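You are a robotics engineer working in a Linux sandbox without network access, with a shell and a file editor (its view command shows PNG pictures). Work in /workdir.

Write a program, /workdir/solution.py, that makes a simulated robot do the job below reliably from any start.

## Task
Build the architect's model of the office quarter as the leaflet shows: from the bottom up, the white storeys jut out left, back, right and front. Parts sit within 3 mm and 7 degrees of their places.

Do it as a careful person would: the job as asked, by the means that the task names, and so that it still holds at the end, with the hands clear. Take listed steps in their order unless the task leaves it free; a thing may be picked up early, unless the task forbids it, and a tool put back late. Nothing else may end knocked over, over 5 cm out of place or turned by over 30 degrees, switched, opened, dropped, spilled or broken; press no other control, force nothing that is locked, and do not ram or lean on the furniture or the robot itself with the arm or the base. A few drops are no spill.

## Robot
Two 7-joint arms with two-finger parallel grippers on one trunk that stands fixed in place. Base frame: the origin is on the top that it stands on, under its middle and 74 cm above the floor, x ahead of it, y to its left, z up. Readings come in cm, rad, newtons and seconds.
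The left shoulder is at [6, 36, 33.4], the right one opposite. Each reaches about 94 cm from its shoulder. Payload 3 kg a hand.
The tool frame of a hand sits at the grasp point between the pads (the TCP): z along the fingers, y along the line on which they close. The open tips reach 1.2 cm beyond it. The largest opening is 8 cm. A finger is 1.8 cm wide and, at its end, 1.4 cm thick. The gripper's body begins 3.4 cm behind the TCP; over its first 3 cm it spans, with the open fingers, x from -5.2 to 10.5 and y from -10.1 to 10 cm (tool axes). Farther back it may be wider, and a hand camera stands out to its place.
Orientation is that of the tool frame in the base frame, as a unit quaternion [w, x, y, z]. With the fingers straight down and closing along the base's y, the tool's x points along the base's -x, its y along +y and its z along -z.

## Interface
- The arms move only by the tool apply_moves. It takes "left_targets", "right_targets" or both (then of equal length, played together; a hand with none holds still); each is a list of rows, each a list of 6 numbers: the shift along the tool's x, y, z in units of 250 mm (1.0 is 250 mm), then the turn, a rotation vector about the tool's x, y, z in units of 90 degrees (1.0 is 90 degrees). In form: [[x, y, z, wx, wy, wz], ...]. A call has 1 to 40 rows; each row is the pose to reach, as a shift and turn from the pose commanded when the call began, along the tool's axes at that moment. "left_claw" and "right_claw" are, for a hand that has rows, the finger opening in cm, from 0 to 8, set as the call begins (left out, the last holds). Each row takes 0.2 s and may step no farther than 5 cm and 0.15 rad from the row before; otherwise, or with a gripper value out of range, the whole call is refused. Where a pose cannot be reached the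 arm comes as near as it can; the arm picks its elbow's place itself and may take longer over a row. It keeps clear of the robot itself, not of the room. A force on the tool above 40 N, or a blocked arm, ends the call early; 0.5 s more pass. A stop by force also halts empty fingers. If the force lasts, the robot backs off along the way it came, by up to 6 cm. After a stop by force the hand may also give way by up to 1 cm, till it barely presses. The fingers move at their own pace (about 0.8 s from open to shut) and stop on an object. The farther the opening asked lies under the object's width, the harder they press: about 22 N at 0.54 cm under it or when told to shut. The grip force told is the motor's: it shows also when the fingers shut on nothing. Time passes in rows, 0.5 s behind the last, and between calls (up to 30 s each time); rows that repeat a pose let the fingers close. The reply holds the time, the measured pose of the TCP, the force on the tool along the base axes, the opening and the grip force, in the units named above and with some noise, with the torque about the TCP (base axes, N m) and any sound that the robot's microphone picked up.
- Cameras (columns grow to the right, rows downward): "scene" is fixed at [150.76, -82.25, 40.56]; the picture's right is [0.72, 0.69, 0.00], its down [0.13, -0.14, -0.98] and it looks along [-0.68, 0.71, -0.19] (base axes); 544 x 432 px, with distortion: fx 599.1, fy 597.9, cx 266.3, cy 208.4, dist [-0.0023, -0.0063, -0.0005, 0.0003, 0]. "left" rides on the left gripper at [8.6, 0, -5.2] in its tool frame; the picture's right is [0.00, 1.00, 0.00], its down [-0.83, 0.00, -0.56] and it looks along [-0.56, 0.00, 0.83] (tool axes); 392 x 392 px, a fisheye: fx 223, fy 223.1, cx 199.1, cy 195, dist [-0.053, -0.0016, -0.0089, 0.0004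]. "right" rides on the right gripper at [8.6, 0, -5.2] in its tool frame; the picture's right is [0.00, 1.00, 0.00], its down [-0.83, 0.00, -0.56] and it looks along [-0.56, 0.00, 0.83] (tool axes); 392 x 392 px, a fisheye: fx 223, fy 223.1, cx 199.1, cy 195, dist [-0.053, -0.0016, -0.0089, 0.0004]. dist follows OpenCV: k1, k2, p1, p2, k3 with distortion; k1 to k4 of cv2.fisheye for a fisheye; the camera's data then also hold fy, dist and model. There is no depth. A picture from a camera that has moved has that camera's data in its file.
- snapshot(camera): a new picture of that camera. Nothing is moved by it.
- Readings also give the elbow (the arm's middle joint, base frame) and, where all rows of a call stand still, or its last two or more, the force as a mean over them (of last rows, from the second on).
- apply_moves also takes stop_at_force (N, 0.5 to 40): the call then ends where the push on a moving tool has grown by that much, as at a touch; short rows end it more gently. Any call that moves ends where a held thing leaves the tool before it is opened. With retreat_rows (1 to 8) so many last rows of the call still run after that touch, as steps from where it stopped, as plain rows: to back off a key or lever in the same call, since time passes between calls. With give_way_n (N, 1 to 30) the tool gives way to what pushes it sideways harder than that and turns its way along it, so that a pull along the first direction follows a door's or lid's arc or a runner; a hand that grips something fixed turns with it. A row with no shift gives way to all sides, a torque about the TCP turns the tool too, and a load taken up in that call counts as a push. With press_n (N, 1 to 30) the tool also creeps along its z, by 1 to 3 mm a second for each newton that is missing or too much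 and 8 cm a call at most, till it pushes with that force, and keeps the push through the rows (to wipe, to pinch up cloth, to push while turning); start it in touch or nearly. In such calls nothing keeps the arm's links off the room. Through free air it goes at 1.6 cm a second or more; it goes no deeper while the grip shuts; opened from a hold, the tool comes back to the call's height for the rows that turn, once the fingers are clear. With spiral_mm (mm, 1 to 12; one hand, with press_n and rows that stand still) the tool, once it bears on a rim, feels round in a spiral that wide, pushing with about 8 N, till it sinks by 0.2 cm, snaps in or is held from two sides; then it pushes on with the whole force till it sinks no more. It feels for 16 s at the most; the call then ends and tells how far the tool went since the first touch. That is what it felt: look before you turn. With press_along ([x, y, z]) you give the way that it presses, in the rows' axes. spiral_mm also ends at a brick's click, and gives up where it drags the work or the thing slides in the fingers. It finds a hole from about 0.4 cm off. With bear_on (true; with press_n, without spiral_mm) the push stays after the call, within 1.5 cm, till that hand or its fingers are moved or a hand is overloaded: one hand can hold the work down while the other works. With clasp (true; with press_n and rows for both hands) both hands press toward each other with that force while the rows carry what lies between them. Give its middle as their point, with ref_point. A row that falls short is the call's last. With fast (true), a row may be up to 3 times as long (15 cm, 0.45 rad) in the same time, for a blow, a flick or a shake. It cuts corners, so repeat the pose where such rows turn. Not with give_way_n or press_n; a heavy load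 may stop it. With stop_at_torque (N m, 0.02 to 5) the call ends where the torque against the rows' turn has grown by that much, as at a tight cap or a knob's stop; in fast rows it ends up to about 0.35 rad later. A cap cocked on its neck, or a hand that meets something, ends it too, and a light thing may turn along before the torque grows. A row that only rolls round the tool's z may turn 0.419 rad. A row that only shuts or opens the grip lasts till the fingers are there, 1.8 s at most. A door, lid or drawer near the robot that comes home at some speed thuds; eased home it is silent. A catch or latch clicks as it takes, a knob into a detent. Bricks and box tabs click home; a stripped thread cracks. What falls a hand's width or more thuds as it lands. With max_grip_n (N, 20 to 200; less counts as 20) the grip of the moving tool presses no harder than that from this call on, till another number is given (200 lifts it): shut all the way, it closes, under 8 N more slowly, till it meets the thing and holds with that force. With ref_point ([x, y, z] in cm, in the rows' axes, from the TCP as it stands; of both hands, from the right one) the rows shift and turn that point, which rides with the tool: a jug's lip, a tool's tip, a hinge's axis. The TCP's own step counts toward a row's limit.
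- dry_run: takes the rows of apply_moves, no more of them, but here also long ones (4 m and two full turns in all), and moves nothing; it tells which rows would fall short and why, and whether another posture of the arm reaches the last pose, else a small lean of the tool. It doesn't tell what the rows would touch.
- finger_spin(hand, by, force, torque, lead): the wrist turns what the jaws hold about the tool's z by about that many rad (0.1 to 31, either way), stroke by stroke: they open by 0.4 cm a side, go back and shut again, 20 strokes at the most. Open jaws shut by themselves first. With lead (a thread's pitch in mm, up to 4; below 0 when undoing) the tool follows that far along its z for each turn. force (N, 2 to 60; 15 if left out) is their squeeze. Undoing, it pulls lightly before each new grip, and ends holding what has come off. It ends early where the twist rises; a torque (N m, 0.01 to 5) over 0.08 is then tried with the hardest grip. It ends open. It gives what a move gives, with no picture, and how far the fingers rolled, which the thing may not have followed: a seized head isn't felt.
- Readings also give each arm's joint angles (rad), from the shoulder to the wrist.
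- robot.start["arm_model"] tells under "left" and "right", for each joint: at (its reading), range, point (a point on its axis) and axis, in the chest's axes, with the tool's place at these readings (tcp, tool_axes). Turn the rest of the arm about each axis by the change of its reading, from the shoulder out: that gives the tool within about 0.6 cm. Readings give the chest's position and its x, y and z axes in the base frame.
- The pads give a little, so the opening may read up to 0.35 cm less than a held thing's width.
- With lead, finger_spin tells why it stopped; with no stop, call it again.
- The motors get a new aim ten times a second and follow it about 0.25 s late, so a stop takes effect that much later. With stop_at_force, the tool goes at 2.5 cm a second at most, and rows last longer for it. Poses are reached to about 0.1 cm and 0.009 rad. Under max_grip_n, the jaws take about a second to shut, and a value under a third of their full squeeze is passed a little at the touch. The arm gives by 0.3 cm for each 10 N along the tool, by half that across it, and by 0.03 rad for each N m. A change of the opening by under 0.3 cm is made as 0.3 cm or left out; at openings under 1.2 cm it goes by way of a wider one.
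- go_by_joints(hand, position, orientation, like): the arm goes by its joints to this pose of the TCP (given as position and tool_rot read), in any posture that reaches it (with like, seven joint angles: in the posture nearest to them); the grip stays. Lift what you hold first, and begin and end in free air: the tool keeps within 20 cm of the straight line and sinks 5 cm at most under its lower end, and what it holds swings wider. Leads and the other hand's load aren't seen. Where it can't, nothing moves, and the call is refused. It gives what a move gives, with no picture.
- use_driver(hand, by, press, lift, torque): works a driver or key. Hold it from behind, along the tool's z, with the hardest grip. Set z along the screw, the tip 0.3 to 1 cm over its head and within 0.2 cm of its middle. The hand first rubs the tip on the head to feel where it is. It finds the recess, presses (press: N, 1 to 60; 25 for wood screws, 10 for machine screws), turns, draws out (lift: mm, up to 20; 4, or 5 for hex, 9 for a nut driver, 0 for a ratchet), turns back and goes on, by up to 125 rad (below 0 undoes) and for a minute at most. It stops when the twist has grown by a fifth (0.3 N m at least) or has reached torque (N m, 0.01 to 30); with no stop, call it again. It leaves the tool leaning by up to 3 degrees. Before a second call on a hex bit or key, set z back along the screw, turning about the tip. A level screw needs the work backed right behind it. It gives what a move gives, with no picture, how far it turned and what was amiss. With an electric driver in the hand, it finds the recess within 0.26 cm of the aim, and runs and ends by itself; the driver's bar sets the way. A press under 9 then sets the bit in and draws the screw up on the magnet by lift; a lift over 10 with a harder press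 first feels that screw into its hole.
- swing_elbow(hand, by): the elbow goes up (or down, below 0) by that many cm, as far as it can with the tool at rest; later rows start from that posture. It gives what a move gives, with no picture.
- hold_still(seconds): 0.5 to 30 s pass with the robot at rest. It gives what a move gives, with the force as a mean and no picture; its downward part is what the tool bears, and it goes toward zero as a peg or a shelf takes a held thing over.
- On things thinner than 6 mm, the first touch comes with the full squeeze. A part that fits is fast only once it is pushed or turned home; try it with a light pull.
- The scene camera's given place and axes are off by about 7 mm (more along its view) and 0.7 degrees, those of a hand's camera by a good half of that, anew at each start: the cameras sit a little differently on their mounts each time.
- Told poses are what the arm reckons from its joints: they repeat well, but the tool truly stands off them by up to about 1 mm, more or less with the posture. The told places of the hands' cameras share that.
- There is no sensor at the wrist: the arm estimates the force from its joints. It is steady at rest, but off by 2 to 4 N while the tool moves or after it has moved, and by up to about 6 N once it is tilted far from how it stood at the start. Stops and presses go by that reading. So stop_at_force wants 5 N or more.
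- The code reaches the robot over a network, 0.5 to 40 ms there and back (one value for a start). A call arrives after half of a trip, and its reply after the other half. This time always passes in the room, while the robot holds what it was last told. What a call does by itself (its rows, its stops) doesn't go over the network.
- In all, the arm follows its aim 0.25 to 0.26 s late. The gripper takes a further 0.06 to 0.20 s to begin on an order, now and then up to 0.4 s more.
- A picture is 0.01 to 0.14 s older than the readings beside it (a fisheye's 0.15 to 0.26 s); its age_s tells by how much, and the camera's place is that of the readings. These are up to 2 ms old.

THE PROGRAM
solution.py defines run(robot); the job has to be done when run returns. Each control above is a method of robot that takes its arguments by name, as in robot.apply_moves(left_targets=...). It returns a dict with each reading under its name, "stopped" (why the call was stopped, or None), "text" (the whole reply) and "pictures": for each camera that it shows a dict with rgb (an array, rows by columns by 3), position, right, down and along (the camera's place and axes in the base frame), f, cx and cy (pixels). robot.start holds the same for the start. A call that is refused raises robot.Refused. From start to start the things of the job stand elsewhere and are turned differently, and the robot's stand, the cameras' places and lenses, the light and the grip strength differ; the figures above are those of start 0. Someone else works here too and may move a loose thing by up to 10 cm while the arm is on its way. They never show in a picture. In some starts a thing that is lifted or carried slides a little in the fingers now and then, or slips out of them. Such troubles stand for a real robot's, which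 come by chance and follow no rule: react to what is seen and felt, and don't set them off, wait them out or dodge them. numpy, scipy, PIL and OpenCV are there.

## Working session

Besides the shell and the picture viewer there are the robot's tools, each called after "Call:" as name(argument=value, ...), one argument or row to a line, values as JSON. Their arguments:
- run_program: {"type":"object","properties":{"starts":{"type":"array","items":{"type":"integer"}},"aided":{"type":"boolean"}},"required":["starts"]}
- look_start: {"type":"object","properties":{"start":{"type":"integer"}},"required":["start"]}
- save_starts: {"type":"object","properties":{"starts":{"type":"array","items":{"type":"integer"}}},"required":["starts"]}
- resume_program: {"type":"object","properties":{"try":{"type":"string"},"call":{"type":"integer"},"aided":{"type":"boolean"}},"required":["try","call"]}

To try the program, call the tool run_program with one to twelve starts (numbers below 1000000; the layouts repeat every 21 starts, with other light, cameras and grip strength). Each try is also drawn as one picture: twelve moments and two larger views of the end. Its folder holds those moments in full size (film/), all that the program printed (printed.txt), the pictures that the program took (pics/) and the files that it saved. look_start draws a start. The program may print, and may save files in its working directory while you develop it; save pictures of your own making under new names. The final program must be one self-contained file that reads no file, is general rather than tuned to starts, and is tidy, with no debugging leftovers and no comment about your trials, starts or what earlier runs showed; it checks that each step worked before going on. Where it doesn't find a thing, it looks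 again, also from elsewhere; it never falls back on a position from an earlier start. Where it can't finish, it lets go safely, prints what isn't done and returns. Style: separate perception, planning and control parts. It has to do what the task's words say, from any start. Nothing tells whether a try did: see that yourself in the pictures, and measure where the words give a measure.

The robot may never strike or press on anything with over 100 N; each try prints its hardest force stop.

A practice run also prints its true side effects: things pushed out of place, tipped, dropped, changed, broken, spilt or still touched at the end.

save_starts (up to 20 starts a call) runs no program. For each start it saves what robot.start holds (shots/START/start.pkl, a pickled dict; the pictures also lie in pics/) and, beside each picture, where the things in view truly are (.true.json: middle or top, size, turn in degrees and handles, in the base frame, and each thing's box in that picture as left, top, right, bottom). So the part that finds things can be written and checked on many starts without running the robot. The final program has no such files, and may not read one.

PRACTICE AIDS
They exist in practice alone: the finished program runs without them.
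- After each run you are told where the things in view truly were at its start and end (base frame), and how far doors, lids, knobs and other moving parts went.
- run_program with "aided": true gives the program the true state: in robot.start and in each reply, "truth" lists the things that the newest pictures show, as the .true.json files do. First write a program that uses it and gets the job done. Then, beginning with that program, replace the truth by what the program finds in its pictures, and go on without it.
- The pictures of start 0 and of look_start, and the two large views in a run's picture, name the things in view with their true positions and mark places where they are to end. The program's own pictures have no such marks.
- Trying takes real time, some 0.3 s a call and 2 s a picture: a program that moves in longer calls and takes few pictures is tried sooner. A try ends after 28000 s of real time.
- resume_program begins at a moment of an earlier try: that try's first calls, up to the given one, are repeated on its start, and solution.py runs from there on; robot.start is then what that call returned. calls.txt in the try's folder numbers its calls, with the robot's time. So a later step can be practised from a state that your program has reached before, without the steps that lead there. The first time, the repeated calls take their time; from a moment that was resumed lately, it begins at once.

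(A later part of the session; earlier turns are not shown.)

```bash
cd /workdir && cat src/3_perception.py
```

```text
# ======================================================================================
# Perception
# ======================================================================================

# The hand camera as built, in the tool frame; its columns are right, down and along.
CAMERA_MOUNT = pose((8.6, 0, -5.2), turn(EY, -34.25) @ turn(EZ, 90))
EDGE_DIRECTIONS = 8
FOCAL_LENGTH = 223
SURE, DOUBTFUL = 0.44, 0.22
TONE_AXES = np.array([[1 / 3, 1 / 3, 1 / 3], [0.5, 0, -0.5], [-0.5, 1, -0.5]], np.float32)
PAINT_TONES = np.array(list(PAINTS.values()), np.float32)
PAINT_SPREADS = np.c_[np.full(len(PAINTS), 0.5),
                      0.07 + 0.15 * np.hypot(PAINT_TONES[:, 1], PAINT_TONES[:, 2]),
                      0.022 + 0.15 * np.hypot(PAINT_TONES[:, 1], PAINT_TONES[:, 2])].astype(np.float32)
PAINT_SPREADS[PAINT_INDEX["mirror"]] *= 1.6


def colour_tones(rgb):
    """Brightness, warmth and greenness on a log scale, where a change of light is only a shift."""
    return np.log(np.asarray(rgb, np.float32) + 8) @ TONE_AXES.T


def paint_match(tones, paints):
    """How well tones agree with paints, from 0 to 1."""
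    return np.exp(-0.5 * np.sum(((tones - PAINT_TONES[paints]) / PAINT_SPREADS[paints]) ** 2, -1))


def finger_solids(opening, margin=0.0):
    """The two fingers in the tool frame, each as pad, slanted shank and root."""
    solids = []
    for side in (-1, 1):
        def layer(z, inner, outer, half):
            return [(x * (half + margin), side * (opening / 2 + y), z)
                    for x in (-1, 1) for y in (inner, outer + margin)]
        solids.append(Solid(layer(1.22 + margin, 0, 1.42, 0.9) + layer(-0.6 - margin, 0, 1.5, 0.92)))
        solids.append(Solid(layer(-0.5, 0.9 - margin, 1.5, 0.95) + layer(-2.2, 1.3 - margin, 2.62, 1.05)))
        solids.append(Solid(layer(-2.1, 1.0 - margin, 2.62, 1.05) + layer(-3.5, 1.0 - margin, 2.62, 1.05)))
    return solids


class Camera:
    """What is learned about a hand's camera: its true seat on the mount and its white."""

    def __init__(self):
        self.correction = np.eye(4)
        self.white = None

    def take_white(self, plinth, views):
        """Takes the plinth's grey as the colour that the paints are told against."""
        spots = transform(plinth, PLINTH.spot_points[PLINTH.spot_paints == PAINT_INDEX["grey"]])
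        views = [view for view in views if view.camera is self]
        tones = [view.sample(view.raw_tones, view.project(spots)[None])[0][view.sees(spots)] for view in views]
        self.white = np.median(np.vstack(tones), axis=0)
        for view in views:
            view.paint_maps.clear()


class View:
    """One picture of a hand camera, with its lens and the hand's own outline."""

    def __init__(self, picture, camera, tool, opening):
        self.camera, self.tool = camera, tool
        self.rgb = cv2.GaussianBlur(picture["rgb"].astype(np.float32), (0, 0), 0.6)
        self.raw_tones = colour_tones(cv2.GaussianBlur(self.rgb, (0, 0), 0.5))
        self.focal = np.array([picture["f"], picture["fy"]])
        self.middle = np.array([picture["cx"], picture["cy"]])
        self.distortion = np.asarray(picture["dist"], float)
        axes = Rotation.from_matrix(np.c_[picture["right"], picture["down"], picture["along"]]).as_matrix()
        self.told = pose(tool[:3, 3], axes @ CAMERA_MOUNT[:3, :3].T) @ CAMERA_MOUNT
        own = finger_solids(opening, 0.12) + [Solid.box((-2.6, -10.3, -10), (2.6, 10.3, -3.25))]
        self.blockers = [solid.placed(tool) for solid in own]
        self.paint_maps = {}
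        if camera.white is None:
            pixels = self.raw_tones[40:250, 60:330].reshape(-1, 3)
            camera.white = np.median(pixels[pixels[:, 0] > np.percentile(pixels[:, 0], 80)], axis=0)

    @property
    def frame(self):
        return self.told @ self.camera.correction

    @property
    def eye(self):
        return self.frame[:3, 3]

    def project(self, points):
        frame = self.frame
        local = (points - frame[:3, 3]) @ frame[:3, :3]
        off_axis = np.hypot(local[..., 0], local[..., 1]) + 1e-9
        angle = np.arctan2(off_axis, local[..., 2]).clip(0, 1.3)
        square, k = angle * angle, self.distortion
        bent = angle * (1 + square * (k[0] + square * (k[1] + square * (k[2] + square * k[3]))))
        return self.middle + self.focal * local[..., :2] * (bent / off_axis)[..., None]

    def covers(self, pixels, margin=4):
        size = np.array(self.rgb.shape[1::-1]) - 1
        inside = np.all((pixels > margin) & (pixels < size - margin), axis=-1)
        return inside & (np.linalg.norm((pixels - self.middle) / self.focal, axis=-1) < 0.96 - margin / self.focal[0])

    def sees(self, points, solids=()):
        seen = self.covers(self.project(points))
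        if seen.any():
            eye, middle = self.eye, points.mean(0)
            spread, ray = np.linalg.norm(points - middle, axis=1).max(), middle - eye
            solids = [*self.blockers, *solids]
            offsets = np.array([solid.centre for solid in solids]) - eye
            aside = np.linalg.norm(offsets - np.clip(offsets @ ray / (ray @ ray), 0, 1)[:, None] * ray, axis=1)
            for solid, gap in zip(solids, aside):
                if gap < solid.radius + spread:
                    seen &= ~solid.hides(eye, points)
        return seen

    @staticmethod
    def sample(image, pixels):
        pixels = pixels.astype(np.float32)
        return cv2.remap(image, pixels[..., 0], pixels[..., 1], cv2.INTER_LINEAR, borderMode=cv2.BORDER_REPLICATE)

    def tones(self, pixels):
        return self.sample(self.raw_tones, pixels) - self.camera.white

    @cached_property
    def edge_field(self):
        """Edge clarity per pixel, and the cosine and sine of twice the edge normal's angle."""
        dx, dy = (cv2.Sobel(self.rgb, -1, *order, ksize=1) for order in ((1, 0), (0, 1)))
        xx, yy, xy = (dx * dx).sum(2), (dy * dy).sum(2), (dx * dy).sum(2)
        square = (xx + yy) / (0.03 * self.rgb.sum(2) + 5) ** 2
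        return square / (square + 1), (xx - yy) / (xx + yy + 1e-6), 2 * xy / (xx + yy + 1e-6)

    @cached_property
    def edge_maps(self):
        """How clear an edge lies near each pixel, for each of several directions."""
        clarity, cosine, sine = self.edge_field
        maps = [clarity * (cosine * np.cos(angle) + sine * np.sin(angle)).clip(0) ** 2
                for angle in np.arange(EDGE_DIRECTIONS, dtype=np.float32) * 2 * np.pi / EDGE_DIRECTIONS]
        return np.array([255 * cv2.GaussianBlur(cv2.dilate(m, np.ones((2, 2))), (0, 0), 1.0) for m in maps], np.uint8)

    def paint_map(self, paint):
        if paint not in self.paint_maps:
            self.paint_maps[paint] = (255 * np.sqrt(paint_match(self.raw_tones - self.camera.white, paint))).astype(np.uint8)
        return self.paint_maps[paint]

    def seed_map(self, shape):
        """High where the shape's paint is ringed by edges of all directions."""
        blur = 5 * shape.solids[0].radius
        clarity, cosine, sine = self.edge_field
        clarity, cosine, sine = (cv2.GaussianBlur(clarity * part, (0, 0), blur) for part in (1, cosine, sine))
        paint = cv2.GaussianBlur((self.paint_map(shape.main_paint) / np.float32(255)) ** 2, (0, 0), blur / 2)
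        return paint * np.sqrt((clarity - np.hypot(cosine, sine) - 0.02).clip(0))


def outline_samples(shape, eye):
    """Samples along the outlines of a shape's rounded solids, as seen from an eye in its frame."""
    rows = []
    for corners, paint, weight in shape.outlines:
        middle = corners.mean(0)
        ahead = unit(middle - eye)
        basis = rotation_onto(EZ, ahead)
        local = (corners - eye) @ basis
        flat = (local[:, :2] / local[:, 2:] * np.linalg.norm(middle - eye)).astype(np.float32)
        loop = cv2.convexHull(flat, returnPoints=False)[:, 0]
        loop = np.r_[loop, loop[0]]
        arc = np.r_[0, np.cumsum(np.linalg.norm(np.diff(flat[loop], axis=0), axis=1))]
        count = max(6, int(arc[-1] / shape.spacing))
        at = (np.arange(count) + 0.5) * arc[-1] / count
        points, before, after = (np.stack([np.interp((at + step) % arc[-1], arc, corners[loop, axis])
                                           for axis in range(3)], 1) for step in (0, -0.06, 0.06))
        tangents = unit(after - before)
        inward = unit(np.cross(tangents, points - eye))
        inward *= 2 * np.sum(inward * (middle - points), 1, keepdims=True)
        free = ~shape.buried(points - 0.06 * unit(inward), 0.0)
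        paints = np.tile([paint, UNKNOWN_PAINT], (count, 1))
        rows.append([column[free] for column in
                     (points, tangents, np.stack([inward, inward], 1), paints, np.full(count, weight))])
    return rows


def edge_samples(shape, eye):
    """Points, tangents, face vectors, paints and weights of the edges that face an eye in the shape's frame.

    Edges count less where they are foreshortened, crowded by the next one or alike on both sides.
    """
    facing = np.einsum("nfk,nk->nf", shape.edge_normals, eye - shape.edge_points) > 0
    paints = np.where(facing, shape.edge_paints, UNKNOWN_PAINT)
    shown = facing.any(1)
    rows = [[column[shown] for column in
             (shape.edge_points, shape.edge_tangents, shape.edge_across, paints, shape.edge_weights)]]
    columns = [np.concatenate(column) for column in zip(*rows, *outline_samples(shape, eye))]
    lifted = columns[0] + 0.05 * unit(eye - columns[0])
    clear = ~np.any([solid.hides(eye, lifted) for solid in shape.solids], axis=0)
    points, tangents, across, paints, weights = (column[clear] for column in columns)
    scale = FOCAL_LENGTH / np.linalg.norm(points - eye, axis=1)
    aside = np.cross(tangents, unit(points - eye))
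    widths = np.abs(np.einsum("nfk,nk->nf", across, unit(aside))) * scale[:, None]
    weights = weights * np.clip(np.linalg.norm(aside, axis=1) * scale * shape.spacing / 2.5, 0, 1)
    weights *= np.clip(np.where(paints != UNKNOWN_PAINT, widths, 9).min(1) / 2 - 0.4, 0.15, 1)
    weights *= np.where(paints[:, 0] == paints[:, 1], 0.3, 1)
    return points, tangents, across, paints, weights


def spot_weights(shape, eye):
    """How squarely each painted spot faces an eye in the shape's frame."""
    facing = np.sum(shape.spot_normals * unit(eye - shape.spot_points), 1).clip(0)
    return facing * ~np.any([solid.hides(eye, shape.spot_points) for solid in shape.solids], axis=0)


# Edge samples matched in a picture: pixels per cm across the edge, how far off the edge was found
# (pixels), how clear it was (0 to 1) and how much the sample counts.
Matches = namedtuple("Matches", "points gradients offsets clarity weights")


def match_edges(shape, frame, view, solids, reach):
    """Looks across each visible edge of the shape, up to reach pixels, for the picture's edge."""
    points, tangents, across, paints, weights = edge_samples(shape, transform(inverse(frame), view.eye))
    points = transform(frame, points)
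    seen = view.sees(points, solids) if len(points) else np.zeros(0, bool)
    if seen.sum() < 3:
        return None
    points, paints, weights = points[seen], paints[seen], weights[seen]
    tangents, across = tangents[seen] @ frame[:3, :3].T, across[seen] @ frame[:3, :3].T
    pixels = view.project(points)
    jacobian = (view.project(points[:, None] + 0.01 * np.eye(3)) - pixels[:, None]) / 0.01
    run = unit(np.einsum("nk,nkp->np", tangents, jacobian))
    normal = run[:, ::-1] * [1, -1]
    gradients = np.einsum("nkp,np->nk", jacobian, normal)
    widths = np.einsum("nfk,nk->nf", across, gradients)
    known = paints != UNKNOWN_PAINT

    steps = np.arange(-reach - 2, reach + 3)
    line = pixels[:, None] + steps[:, None] * normal[:, None]
    profile = sum(view.sample(view.rgb, line + shift * run[:, None]) for shift in (-1.0, 0.0, 1.0)) / 3
    slope = np.linalg.norm(profile[:, 2:] - profile[:, :-2], axis=2)
    contrast = slope / (0.03 * profile[:, 1:-1].sum(2) + 5)
    before, here, after = slope[:, :-2], slope[:, 1:-1], slope[:, 2:]
    clarity = (contrast ** 2 / (contrast ** 2 + 1))[:, 1:-1] * ((here >= before) & (here > after))
    tones = view.tones(line)
    for face in range(2):
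        beside = np.where((widths[:, face] > 0)[:, None, None], tones[:, 4:], tones[:, :-4])
        beyond = np.where((widths[:, face] > 0)[:, None, None], tones[:, :-4], tones[:, 4:])
        inner, outer = (paint_match(side, paints[:, face, None]) for side in (beside, beyond))
        agreement = (0.15 + 0.85 * np.sqrt(inner)) * np.clip(1 + inner - outer, 0.3, 1)
        clarity = clarity * np.where(known[:, face, None], agreement, 1) ** (1 / known.sum(1))[:, None]
    best = np.argmax(clarity * np.exp(-0.5 * (steps[2:-2] / (0.6 * reach)) ** 2), axis=1)
    rows = np.arange(len(best))
    before, here, after = before[rows, best], here[rows, best], after[rows, best]
    offsets = steps[2:-2][best] + np.clip(0.5 * (after - before) / (2 * here - before - after + 1e-6), -0.5, 0.5)
    return Matches(points, gradients, offsets, clarity[rows, best], weights)


def twist_rows(matches, centre):
    return np.c_[matches.gradients, np.cross(matches.points - centre, matches.gradients)]


def robust_weights(matches, residuals, scale):
    return matches.weights * matches.clarity / (1 + (residuals / scale) ** 2) ** 2 / (2 * scale) ** 2


def belief(shift, spin, axes=np.eye(3)):
    """The information matrix of a pose known to shift (cm) and spin (degrees), each per axis or for all."""
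    basis = np.kron(np.eye(2), axes)
    spreads = np.r_[np.broadcast_to(shift, 3), np.radians(np.broadcast_to(spin, 3))]
    return basis @ np.diag(spreads ** -2.0) @ basis.T


Fit = namedtuple("Fit", "frame score edges colour seen information")


def judge(shape, frame, views, solids):
    """How much of the shape's edges and paints the views show at this pose, and how much they could."""
    found = possible = painted = spots = 0.0
    for view in views:
        matches = match_edges(shape, frame, view, solids, 2)
        if matches is None:
            continue
        found += np.sum(matches.weights * matches.clarity * np.exp(-0.5 * (matches.offsets / 0.9) ** 2))
        possible += matches.weights.sum()
        points = transform(frame, shape.spot_points)
        facing = spot_weights(shape, transform(inverse(frame), view.eye)) * view.sees(points, solids)
        painted += facing @ paint_match(view.tones(view.project(points)[None])[0], shape.spot_paints) ** 0.5
        spots += facing.sum()
    edges, colour = found / (possible + 2), painted / (spots + 1e-6)
    return Fit(frame, edges * np.sqrt(colour), edges, colour, possible, None)


def fit(shape, frame, views, solids, prior, reaches=(6, 4, 3, 2, 2), expected=None):
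    """Moves a shape's pose onto the edges in the views, held by a prior about the expected pose."""
    expected = frame if expected is None else expected
    information = prior
    for reach in reaches:
        found = [m for m in (match_edges(shape, frame, view, solids, reach) for view in views) if m is not None]
< truncated lines 289-399 >
...for index, face in enumerate(faces)])


def lookalikes(shape, frame):
    """The poses that leave the shape's main body where it is but its studs and sockets elsewhere."""
    if shape.is_round:
        turns = [turn(EX, 180)]
    else:
        turns = [turn(EX, 180)] + [turn(EY, 180), turn(EZ, 180)] * (shape.symmetry == 1)
    return [frame @ anchored(shape, shape.anchor, rotation) for rotation in turns]


def best_views(views, point, solids, count):
    """The nearest views that show a point, from places that are not all alike."""
    views = [view for view in views if view.covers(view.project(point), 25) and view.sees(point[None], solids)[0]]
    chosen = []
    while views and len(chosen) < count:
        def cost(view):
            ray = view.eye - point
            alike = max([np.exp(-degrees_between(ray, other.eye - point) / 12) for other in chosen], default=0)
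            return np.linalg.norm(ray) * (1 + alike) / max(unit(ray)[2], 0.1)
        chosen.append(min(views, key=cost))
        views.remove(chosen[-1])
    return chosen


LEANS = np.array([np.eye(3)] + [turn((np.cos(a), np.sin(a), 0), lean) for lean, count in ((8, 6), (16, 10), (24, 12))
                                for a in np.arange(count) * 2 * np.pi / count])


def plausibility(shape, frame, solids):
    """Near 1 where a part rests on something, less where it would float or cut into things."""
    gap = Body(solids + TABLE.solids).distances(transform(frame, shape.skin)).min()
    floating, cutting = max(gap - 0.1, 0), max(-gap - 0.1, 0)
    return (0.5 + 0.5 * np.exp(-(floating / 0.4) ** 2)) * np.exp(-(cutting / 0.6) ** 2)


def levelled(shape, frame):
    """The pose turned so that the part lies on a face or stands, if it nearly does; else None."""
    axis = 2 if shape.is_round else np.abs(frame[2, :3]).argmax()
    up = frame[:3, axis] * np.sign(frame[2, axis])
    if degrees_between(up, EZ) > (30 if shape.is_round else 8):
        return None
    return anchored(shape, transform(frame, shape.anchor), rotation_onto(up, EZ) @ frame[:3, :3])


def settle(shape, frame, views, solids, reaches=(4, 3, 2, 2)):
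    """Fits a loose part, both freely and as resting on what is under it, and takes the likelier."""
    def rated(result, bonus=1.0):
        return result._replace(score=result.score * plausibility(shape, result.frame, solids) * bonus)

    fits = [rated(fit(shape, frame, views, solids, belief(0.7, 12), reaches))]
    level = levelled(shape, fits[0].frame)
    for start, lean in [(fits[0].frame, 5)] + [(level, 0.1)] * (level is not None):
        grounds = [0, BOARD_TOP, BOARD_TOP + PLINTH_TOP] + [RACK_TOP - TREE_DEPTH] * (shape.is_peg and start is level)
        rise = min(np.subtract(grounds, transform(start, shape.skin)[:, 2].min()), key=abs)
        if abs(rise) < 0.5:
            resting = fit(shape, raised(start, rise), views, solids, belief((0.7, 0.7, 0.03), (lean, lean, 12)), (3, 2))
            fits.append(rated(resting, 1.06 if start is level else 1.02))
    return max(fits, key=lambda result: result.score)


def distinct_best(shape, rotations, scores, degrees, count):
    """Indices of the best scores, with rotations that differ by so much, or give another outline."""
    scores, least = scores.copy(), max(0.06, 0.8 * scores.max())
    while count > 0 and scores.max() > least:
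        index, count = scores.argmax(), count - 1
        yield index
        cosines = np.einsum("rij,ij->rj", rotations, rotations[index])
        scores[(cosines[:, 2] if shape.is_round else np.abs(cosines).min(1)) > np.cos(np.radians(degrees))] = 0


def guesses(shape, seed, views):
    """Likely poses of a part whose anchor lies near a seed point, the best first."""
    rotations = rest_rotations(shape)
    scores, anchors = best_poses(shape, rotations, [seed + EZ * z for z in (-0.9, 0, 0.9)], 1.5, 0.3, views[:3])
    for index in distinct_best(shape, rotations, scores, 30, 3):
        turned = np.vstack([LEANS @ turn(EZ, yaw) @ rotations[index] for yaw in (-6, 0, 6)])
        levels = [anchors[index] + EZ * z for z in (-0.6, -0.3, 0, 0.3, 0.6)]
        fine, places = best_poses(shape, turned, levels, 0.45, 0.15, views[:3])
        for best in distinct_best(shape, turned, fine, 10, 3):
            yield anchored(shape, places[best], turned[best])


def examine(shape, seed, views, solids):
    """The best fit of a part whose anchor lies near a seed point."""
    views = best_views(views, seed + EZ, solids, 4)
    fits = []
    for frame in guesses(shape, seed, views) if len(views) > 1 else ():
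        fits.append(settle(shape, frame, views, solids))
        best = max(fits, key=lambda result: result.score)
        if best.score > SURE + (0.25 if shape.is_peg else 0.05) or best.score < DOUBTFUL - 0.2 + 0.06 * min(len(fits), 4):
            break
    if not fits or best.score < DOUBTFUL / 2:
        return None
    flipped = [settle(shape, frame, views, solids, (2,)) for frame in lookalikes(shape, best.frame)]
    return max([best, *flipped], key=lambda result: result.score * (1.05 if result.frame[2, 2] > 0.8 else 1))


class Search:
    """Looks for parts at the points of a space, in a set of views."""

    def __init__(self, views, points):
        self.views, self.points = views, points
        self.sights = []
        for view in views:
            near = np.flatnonzero(unit(view.eye - points)[:, 2] > 0.7)
            near = near[view.sees(points[near])]
            weights = np.linalg.norm(points[near] - view.eye, axis=1) ** -4.0
            self.sights.append((near, np.rint(view.project(points[near])).astype(int), weights))

    def promise(self, shape):
        total, weight = np.zeros((2, len(self.points)))
        for view, (near, pixels, weights) in zip(self.views, self.sights):
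            total[near] += weights * view.seed_map(shape)[pixels[:, 1], pixels[:, 0]]
            weight[near] += weights
        return total / (weight + 40.0 ** -4)

    def find(self, shape, count, solids):
        """The best poses of up to count parts of a kind, outside of the solids of what is known."""
        promise = self.promise(shape)
        index = np.flatnonzero(promise > 0.25 * promise.max())
        promise, points = promise[index], self.points[index]
        for solid in solids:
            promise[solid.distance(points) < 0.3] = 0
        found = []
        for _ in range(12 + 6 * count):
            if not promise.any() or sum(result.score > SURE for result in found) >= count:
                break
            seed = points[promise.argmax()]
            promise[np.abs(points - seed).max(1) < 1.6] = 0
            result = examine(shape, seed, self.views, solids)
            if result is None or result.score < DOUBTFUL:
                continue
            rivals = [other for other in found if same_place(shape, result.frame, other.frame)]
            if all(result.score > other.score for other in rivals):
                found = [other for other in found if not any(other is rival for rival in rivals)] + [result]
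            if result.score > SURE:
                promise[shape.solids[0].distance(transform(inverse(result.frame), points)) < 1.0] = 0
        return sorted(found, key=lambda result: -result.score)[:count]


def same_place(shape, frame, other):
    """Whether two parts of a kind would cut into each other."""
    core = shape.anchor + 0.6 * (shape.solids[0].corners - shape.anchor)
    return shape.solids[0].distance(transform(inverse(other) @ frame, core)).min() < 0


def scan(shape, rotations, middle, reach, views, solids, prior):
    """The best fit of a large thing whose anchor lies at the height of a middle, and within reach of it."""
    scores, anchors = best_poses(shape, rotations, grid(middle, reach, 3.0), 1.2, 0.6, views)
    fits = [fit(shape, anchored(shape, anchors[index], rotations[index]), views, solids, prior, (8, 6, 4, 3, 2, 2))
            for index in np.argsort(-scores)[:6]]
    return max(fits, key=lambda result: result.score)


class Thing:
    """A shape at a pose, with the score of the fit that put it there."""

    def __init__(self, shape, frame, score=SURE):
        self.shape, self.score = shape, score
        self.move_to(frame)

    def move_to(self, frame):
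        self.frame, self.body = frame, self.shape.body.placed(frame)
        self.centre = transform(frame, self.shape.centre)


class World:
    """What is known of the things on the table: the layout, the loose parts and the model so far."""

    def __init__(self):
        self.board = self.leaflet = self.plinth = None
        self.loose, self.seated = [], {}

    @property
    def fixtures(self):
        return [thing for thing in (self.board, self.leaflet, self.plinth) if thing] + list(self.seated.values())

    def solids(self, without=None):
        return [solid for thing in self.fixtures + self.loose if thing is not without for solid in thing.body.solids]

    def place(self, index):
        return self.plinth.frame @ STEPS[index].place

    def find_layout(self, views, middle):
        """Finds the plinth, the board and the leaflet in pictures from high up. Tells whether it did."""
        level = belief((3, 3, 0.05), (0.1, 0.1, 5))
        plinth = scan(PLINTH, yaws(3), (*middle, BOARD_TOP + PLINTH.anchor[2]), (15, 24), views, [], level)
        if plinth.score < DOUBTFUL:
            return False
        self.plinth = Thing(PLINTH, plinth.frame)
        for camera in {view.camera for view in views}:
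            camera.take_white(plinth.frame, views)
        across = np.vstack([yaws(1.5, 66, 115), yaws(1.5, -114, -65)])
        board = scan(BOARD, across, (*self.plinth.centre[:2], BOARD.anchor[2]), (9, 15), views, self.plinth.body.solids, level)
        self.board = Thing(BOARD, board.frame)
        behind = self.board.centre * (1, 1, 0) + (-24, 0, LEAFLET_FOOT)
        leaflet = scan(LEAFLET, yaws(2, 60, 121) @ LEAFLET_LEAN, behind, (9, 27), views, [], belief((3, 3, 0.1), (1, 1, 5)))
        self.leaflet = Thing(LEAFLET, leaflet.frame)
        return min(board.score, leaflet.score) > DOUBTFUL / 2

    def calibrate(self, views):
        self.plinth.move_to(calibrate(self.plinth.frame, views, []))
        for camera in {view.camera for view in views}:
            camera.take_white(self.plinth.frame, views)

    def track_layout(self, views):
        for thing, lean in ((self.board, 0.1), (self.leaflet, 1.0)):
            prior = belief((0.5, 0.5, 0.05), (lean, lean, 1))
            thing.move_to(fit(thing.shape, thing.frame, views, self.solids(thing), prior, (5, 3, 2)).frame)

    def move_plinth(self, frame):
        change = frame @ inverse(self.plinth.frame)
        for thing in [self.plinth, *self.seated.values()]:
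            thing.move_to(change @ thing.frame)

    def track_plinth(self, views, hiding=()):
        """Refits the plinth, and the model with it. Tells whether it is still there."""
        level = pose((*self.plinth.frame[:2, 3], BOARD_TOP), turn(EZ, heading(self.plinth.frame[:3, 0])))
        result = fit(PLINTH, level, views, self.solids(self.plinth) + list(hiding), belief((0.4, 0.4, 0.08), (0.12, 0.12, 1.5)))
        if result.score > DOUBTFUL:
            self.move_plinth(result.frame)
        return result.score > DOUBTFUL

    def find_plinth(self, views):
        middle = (*self.plinth.frame[:2, 3], BOARD_TOP + PLINTH.anchor[2])
        result = scan(PLINTH, yaws(3), middle, 12, views, [], belief((3, 3, 0.05), (0.1, 0.1, 5)))
        if result.score > DOUBTFUL:
            self.move_plinth(result.frame)
        return self.track_plinth(views)

    def track(self, thing, views, hiding=(), slack=0.3):
        """Refits a part that is thought not to have moved."""
        lean = 4 if thing.shape.is_peg else 1.5
        prior = belief((slack, slack, 0.06), (lean, lean, 5))
        return fit(thing.shape, thing.frame, views, self.solids(thing) + list(hiding), prior)

    def track_loose(self, views, target=None):
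        """Refits the loose parts that the views show well, and returns those that are gone, after dropping them."""
        gone = []
        for thing in self.loose:
            near = [view for view in best_views(views, thing.centre, self.solids(thing), 3)
                    if np.linalg.norm(view.eye - thing.centre) < 27]
            if thing is target:
                near = views
            if near:
                result = self.track(thing, near)
                if result.score < min(0.55 * thing.score, DOUBTFUL) and (thing is target or result.seen > 15):
                    gone.append(thing)
                elif thing is target or result.score > 0.85 * thing.score:
                    thing.move_to(result.frame)
        self.loose = [thing for thing in self.loose if thing not in gone]
        return gone

    def missing(self, held=()):
        """How many parts of each kind are not accounted for."""
        known = [thing.shape for thing in [*self.loose, *self.seated.values(), *held]]
        return {shape: count - known.count(shape) for shape, count in KIT.items() if count > known.count(shape)}

    def aim(self, index):
        """Where to seat a step's part: at its place, but within the play of its socket on the carrier."""
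        step, place = STEPS[index], self.place(index)
        if step.carrier is None:
            return place
        carrier = self.seated[step.carrier].frame
        offset = (carrier[:3, 3] - self.place(step.carrier)[:3, 3]) * (1, 1, 0)
        play = 0.0 if step.shape.is_peg else 0.04
        return shifted(place, unit(offset) * max(np.linalg.norm(offset) - play, 0))

    def misfit(self, index, frame):
        """How far, in cm and degrees, a pose is from a step's place."""
        shape, place = STEPS[index].shape, self.place(index)
        distance = np.linalg.norm(transform(frame, shape.centre) - transform(place, shape.centre))
        if shape.is_round:
            return distance, degrees_between(frame[:3, 2], place[:3, 2])
        return distance, np.degrees(Rotation.from_matrix((inverse(frame) @ place @ shape.symmetries)[:, :3, :3]).magnitude().min())


def measure_held(shape, expected, views, solids, height_known=False):
    """Fits a part between the fingers. It may have slid or swung there since it was at the expected pose."""
    tool = views[-1].tool
    axes = tool[:3, :3]
    prior = belief((0.15, 0.05, 0.08), (1.5, 2.5, 1.5), axes) + belief((9, 9, 0.02 if height_known else 9), 90)
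    steady = fit(shape, expected, views, solids, prior, (5, 3, 2, 2))
    if height_known:
        return steady
    loose = belief((0.6, 0.05, 0.6), (1.5, 12, 1.5), axes)
    starts = [twisted(expected, np.r_[-drop * EZ, np.radians(swing) * axes[:, 1]], tool[:3, 3])
              for drop in (0, 0.4, 0.8) for swing in (0, -12, 12)]
    slid = max((fit(shape, start, views, solids, loose, (7, 4, 3, 2, 2), expected) for start in starts), key=lambda result: result.score)
    return slid if slid.score > 1.12 * steady.score else steady
```

```bash
cd /workdir && sed -n 282,402p src/3_perception.py
```

```text
def fit(shape, frame, views, solids, prior, reaches=(6, 4, 3, 2, 2), expected=None):
    """Moves a shape's pose onto the edges in the views, held by a prior about the expected pose."""
    expected = frame if expected is None else expected
    information = prior
    for reach in reaches:
        found = [m for m in (match_edges(shape, frame, view, solids, reach) for view in views) if m is not None]
        if not found:
            break
        matches = Matches(*(np.concatenate(column) for column in zip(*found)))
        centre = transform(frame, shape.centre)
        rows, pull = twist_rows(matches, centre), twist_between(frame, expected, shape.centre)
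        twist = np.zeros(6)
        for scale in np.geomspace(reach, reach / 3.5, 4):
            weighted = rows.T * robust_weights(matches, matches.offsets - rows @ twist, scale)
            information = weighted @ rows + prior
            twist = np.linalg.solve(information, weighted @ matches.offsets + prior @ pull)
        frame = twisted(frame, twist, centre)
    return judge(shape, frame, views, solids)._replace(information=information)


def calibrate(plinth, views, solids):
    """Finds each camera's seat on its mount, and the plinth's pose, from views of the plinth.

    Each view may stand off by a little on its own, as the arm's told poses do.
    """
    cameras = list(dict.fromkeys(view.camera for view in views))
    size = 6 + 6 * len(cameras) + 3 * len(views)
    prior = np.diag(np.r_[np.diag(belief((5, 5, 0.1), (0.1, 0.1, 10))),
                          np.tile(np.diag(belief(0.4, 0.5)), len(cameras)), np.full(3 * len(views), 0.04 ** -2)])
    total = np.zeros(size)
    for reach in (9, 7, 5, 3, 2, 2):
        found = []
        for index, view in enumerate(views):
            matches = match_edges(PLINTH, shifted(plinth, total[size - 3 * (index + 1):][:3]), view, solids, reach)
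            if matches is None:
                continue
            rows = np.zeros((len(matches.points), size))
            rows[:, :6] = twist_rows(matches, plinth[:3, 3])
            first = 6 + 6 * cameras.index(view.camera)
            rows[:, first:first + 6] = -twist_rows(matches, view.eye) @ np.kron(np.eye(2), view.frame[:3, :3])
            rows[:, size - 3 * (index + 1):][:, :3] = matches.gradients
            found.append((*matches, rows))
        *columns, rows = (np.concatenate(column) for column in zip(*found))
        matches, step = Matches(*columns), np.zeros(size)
        for scale in np.geomspace(reach, reach / 3.5, 4):
            weighted = rows.T * robust_weights(matches, matches.offsets - rows @ step, scale)
            step = np.linalg.solve(weighted @ rows + prior, weighted @ matches.offsets - prior @ total)
        total += step
        plinth = twisted(plinth, step[:6], plinth[:3, 3])
        for index, camera in enumerate(cameras):
            camera.correction = camera.correction @ twisted(np.eye(4), step[6 + 6 * index:][:6], np.zeros(3))
    return plinth


def draw(weights, count):
    """Indices of count samples, spread over the weights."""
    total = np.cumsum(weights + 1e-9)
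    return np.searchsorted(total, (np.arange(count) + 0.5) / count * total[-1])


@lru_cache(maxsize=None)
def template(shape, direction):
    """A fixed number of edge points, tangents, spots and paints, as seen from a direction in the shape's frame."""
    eye = shape.anchor + unit(direction) * (20 + shape.radius)
    points, tangents, _, _, weights = edge_samples(shape, eye)
    edges, spots = draw(weights, 48 + 4 * int(shape.radius)), draw(spot_weights(shape, eye), 16 + 2 * int(shape.radius))
    return points[edges] - shape.anchor, tangents[edges], shape.spot_points[spots] - shape.anchor, shape.spot_paints[spots]


def rate_poses(shape, rotations, anchors, views):
    """Rough scores, by rotation and anchor place, of the shape in the views. The places lie close together."""
    middle = anchors.mean(0)
    edges = colour = 0.0
    for view in views:
        directions = np.rint(4 * unit(view.eye - middle) @ rotations).astype(int)
        points, tangents, spots, paints = map(np.array, zip(*(template(shape, tuple(d)) for d in directions.tolist())))
        points, tangents, spots = (vectors @ rotations.transpose(0, 2, 1) for vectors in (points, tangents, spots))
        pixels = view.project(middle + points)
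        run = view.project(middle + points + 0.05 * tangents) - pixels
        layers = np.rint(np.arctan2(-run[..., 0], run[..., 1]) / np.pi * EDGE_DIRECTIONS).astype(int) % EDGE_DIRECTIONS
        height, width = view.rgb.shape[:2]
        shifts = np.rint(view.project(anchors) - view.project(middle)).astype(int) @ [1, width]

        def mean_of(maps, layers, pixels):
            shown = view.covers(pixels, 10)
            index = np.where(shown, layers * height * width + np.rint(pixels).astype(int) @ [1, width], 0)
            values = maps.take(index[..., None] + shifts, mode="clip").astype(np.float32)
            return np.einsum("rm,rmn->rn", (shown / (shown.sum(1, keepdims=True) + 5) / 255).astype(np.float32), values)

        used, paint_layers = np.unique(paints, return_inverse=True)
        edges = edges + mean_of(view.edge_maps, layers, pixels)
        colour = colour + mean_of(np.array([view.paint_map(paint) for paint in used]),
                                  paint_layers.reshape(paints.shape), view.project(middle + spots))
    return edges * colour / len(views) ** 2


def best_poses(shape, rotations, middles, reach, step, views):
    """For each rotation the best score and anchor place, out of squares of places about the middles."""
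    squares = [grid(middle, reach, step) for middle in middles]
    scores = np.hstack([rate_poses(shape, rotations, square, views) for square in squares])
    return scores.max(1), np.vstack(squares)[scores.argmax(1)]


def anchored(shape, anchor, rotation):
    return pose(anchor - rotation @ shape.anchor, rotation)


@lru_cache(maxsize=None)
def rest_rotations(shape):
    """Rotations in which a part may lie about: on any face or, if it is round, with its axis any way."""
    step = np.degrees(0.6 / shape.radius)
    if shape.is_round:
        step *= 1 if shape.is_peg else 2
        return np.vstack([yaws(step / max(np.sin(np.radians(lean)), 0.01)) @ turn(EX, lean)
                          for lean in np.arange(0, 181, 15 if shape.is_peg else 30)])
    faces = [np.eye(3), turn(EX, 180), turn(EX, 90), turn(EY, 90), turn(EY, -90)][:4 if shape.symmetry < 4 else 3]
    return np.vstack([yaws(step, end=360 / (shape.symmetry if index < 2 else 1)) @ face for index, face in enumerate(faces)])


def lookalikes(shape, frame):
```

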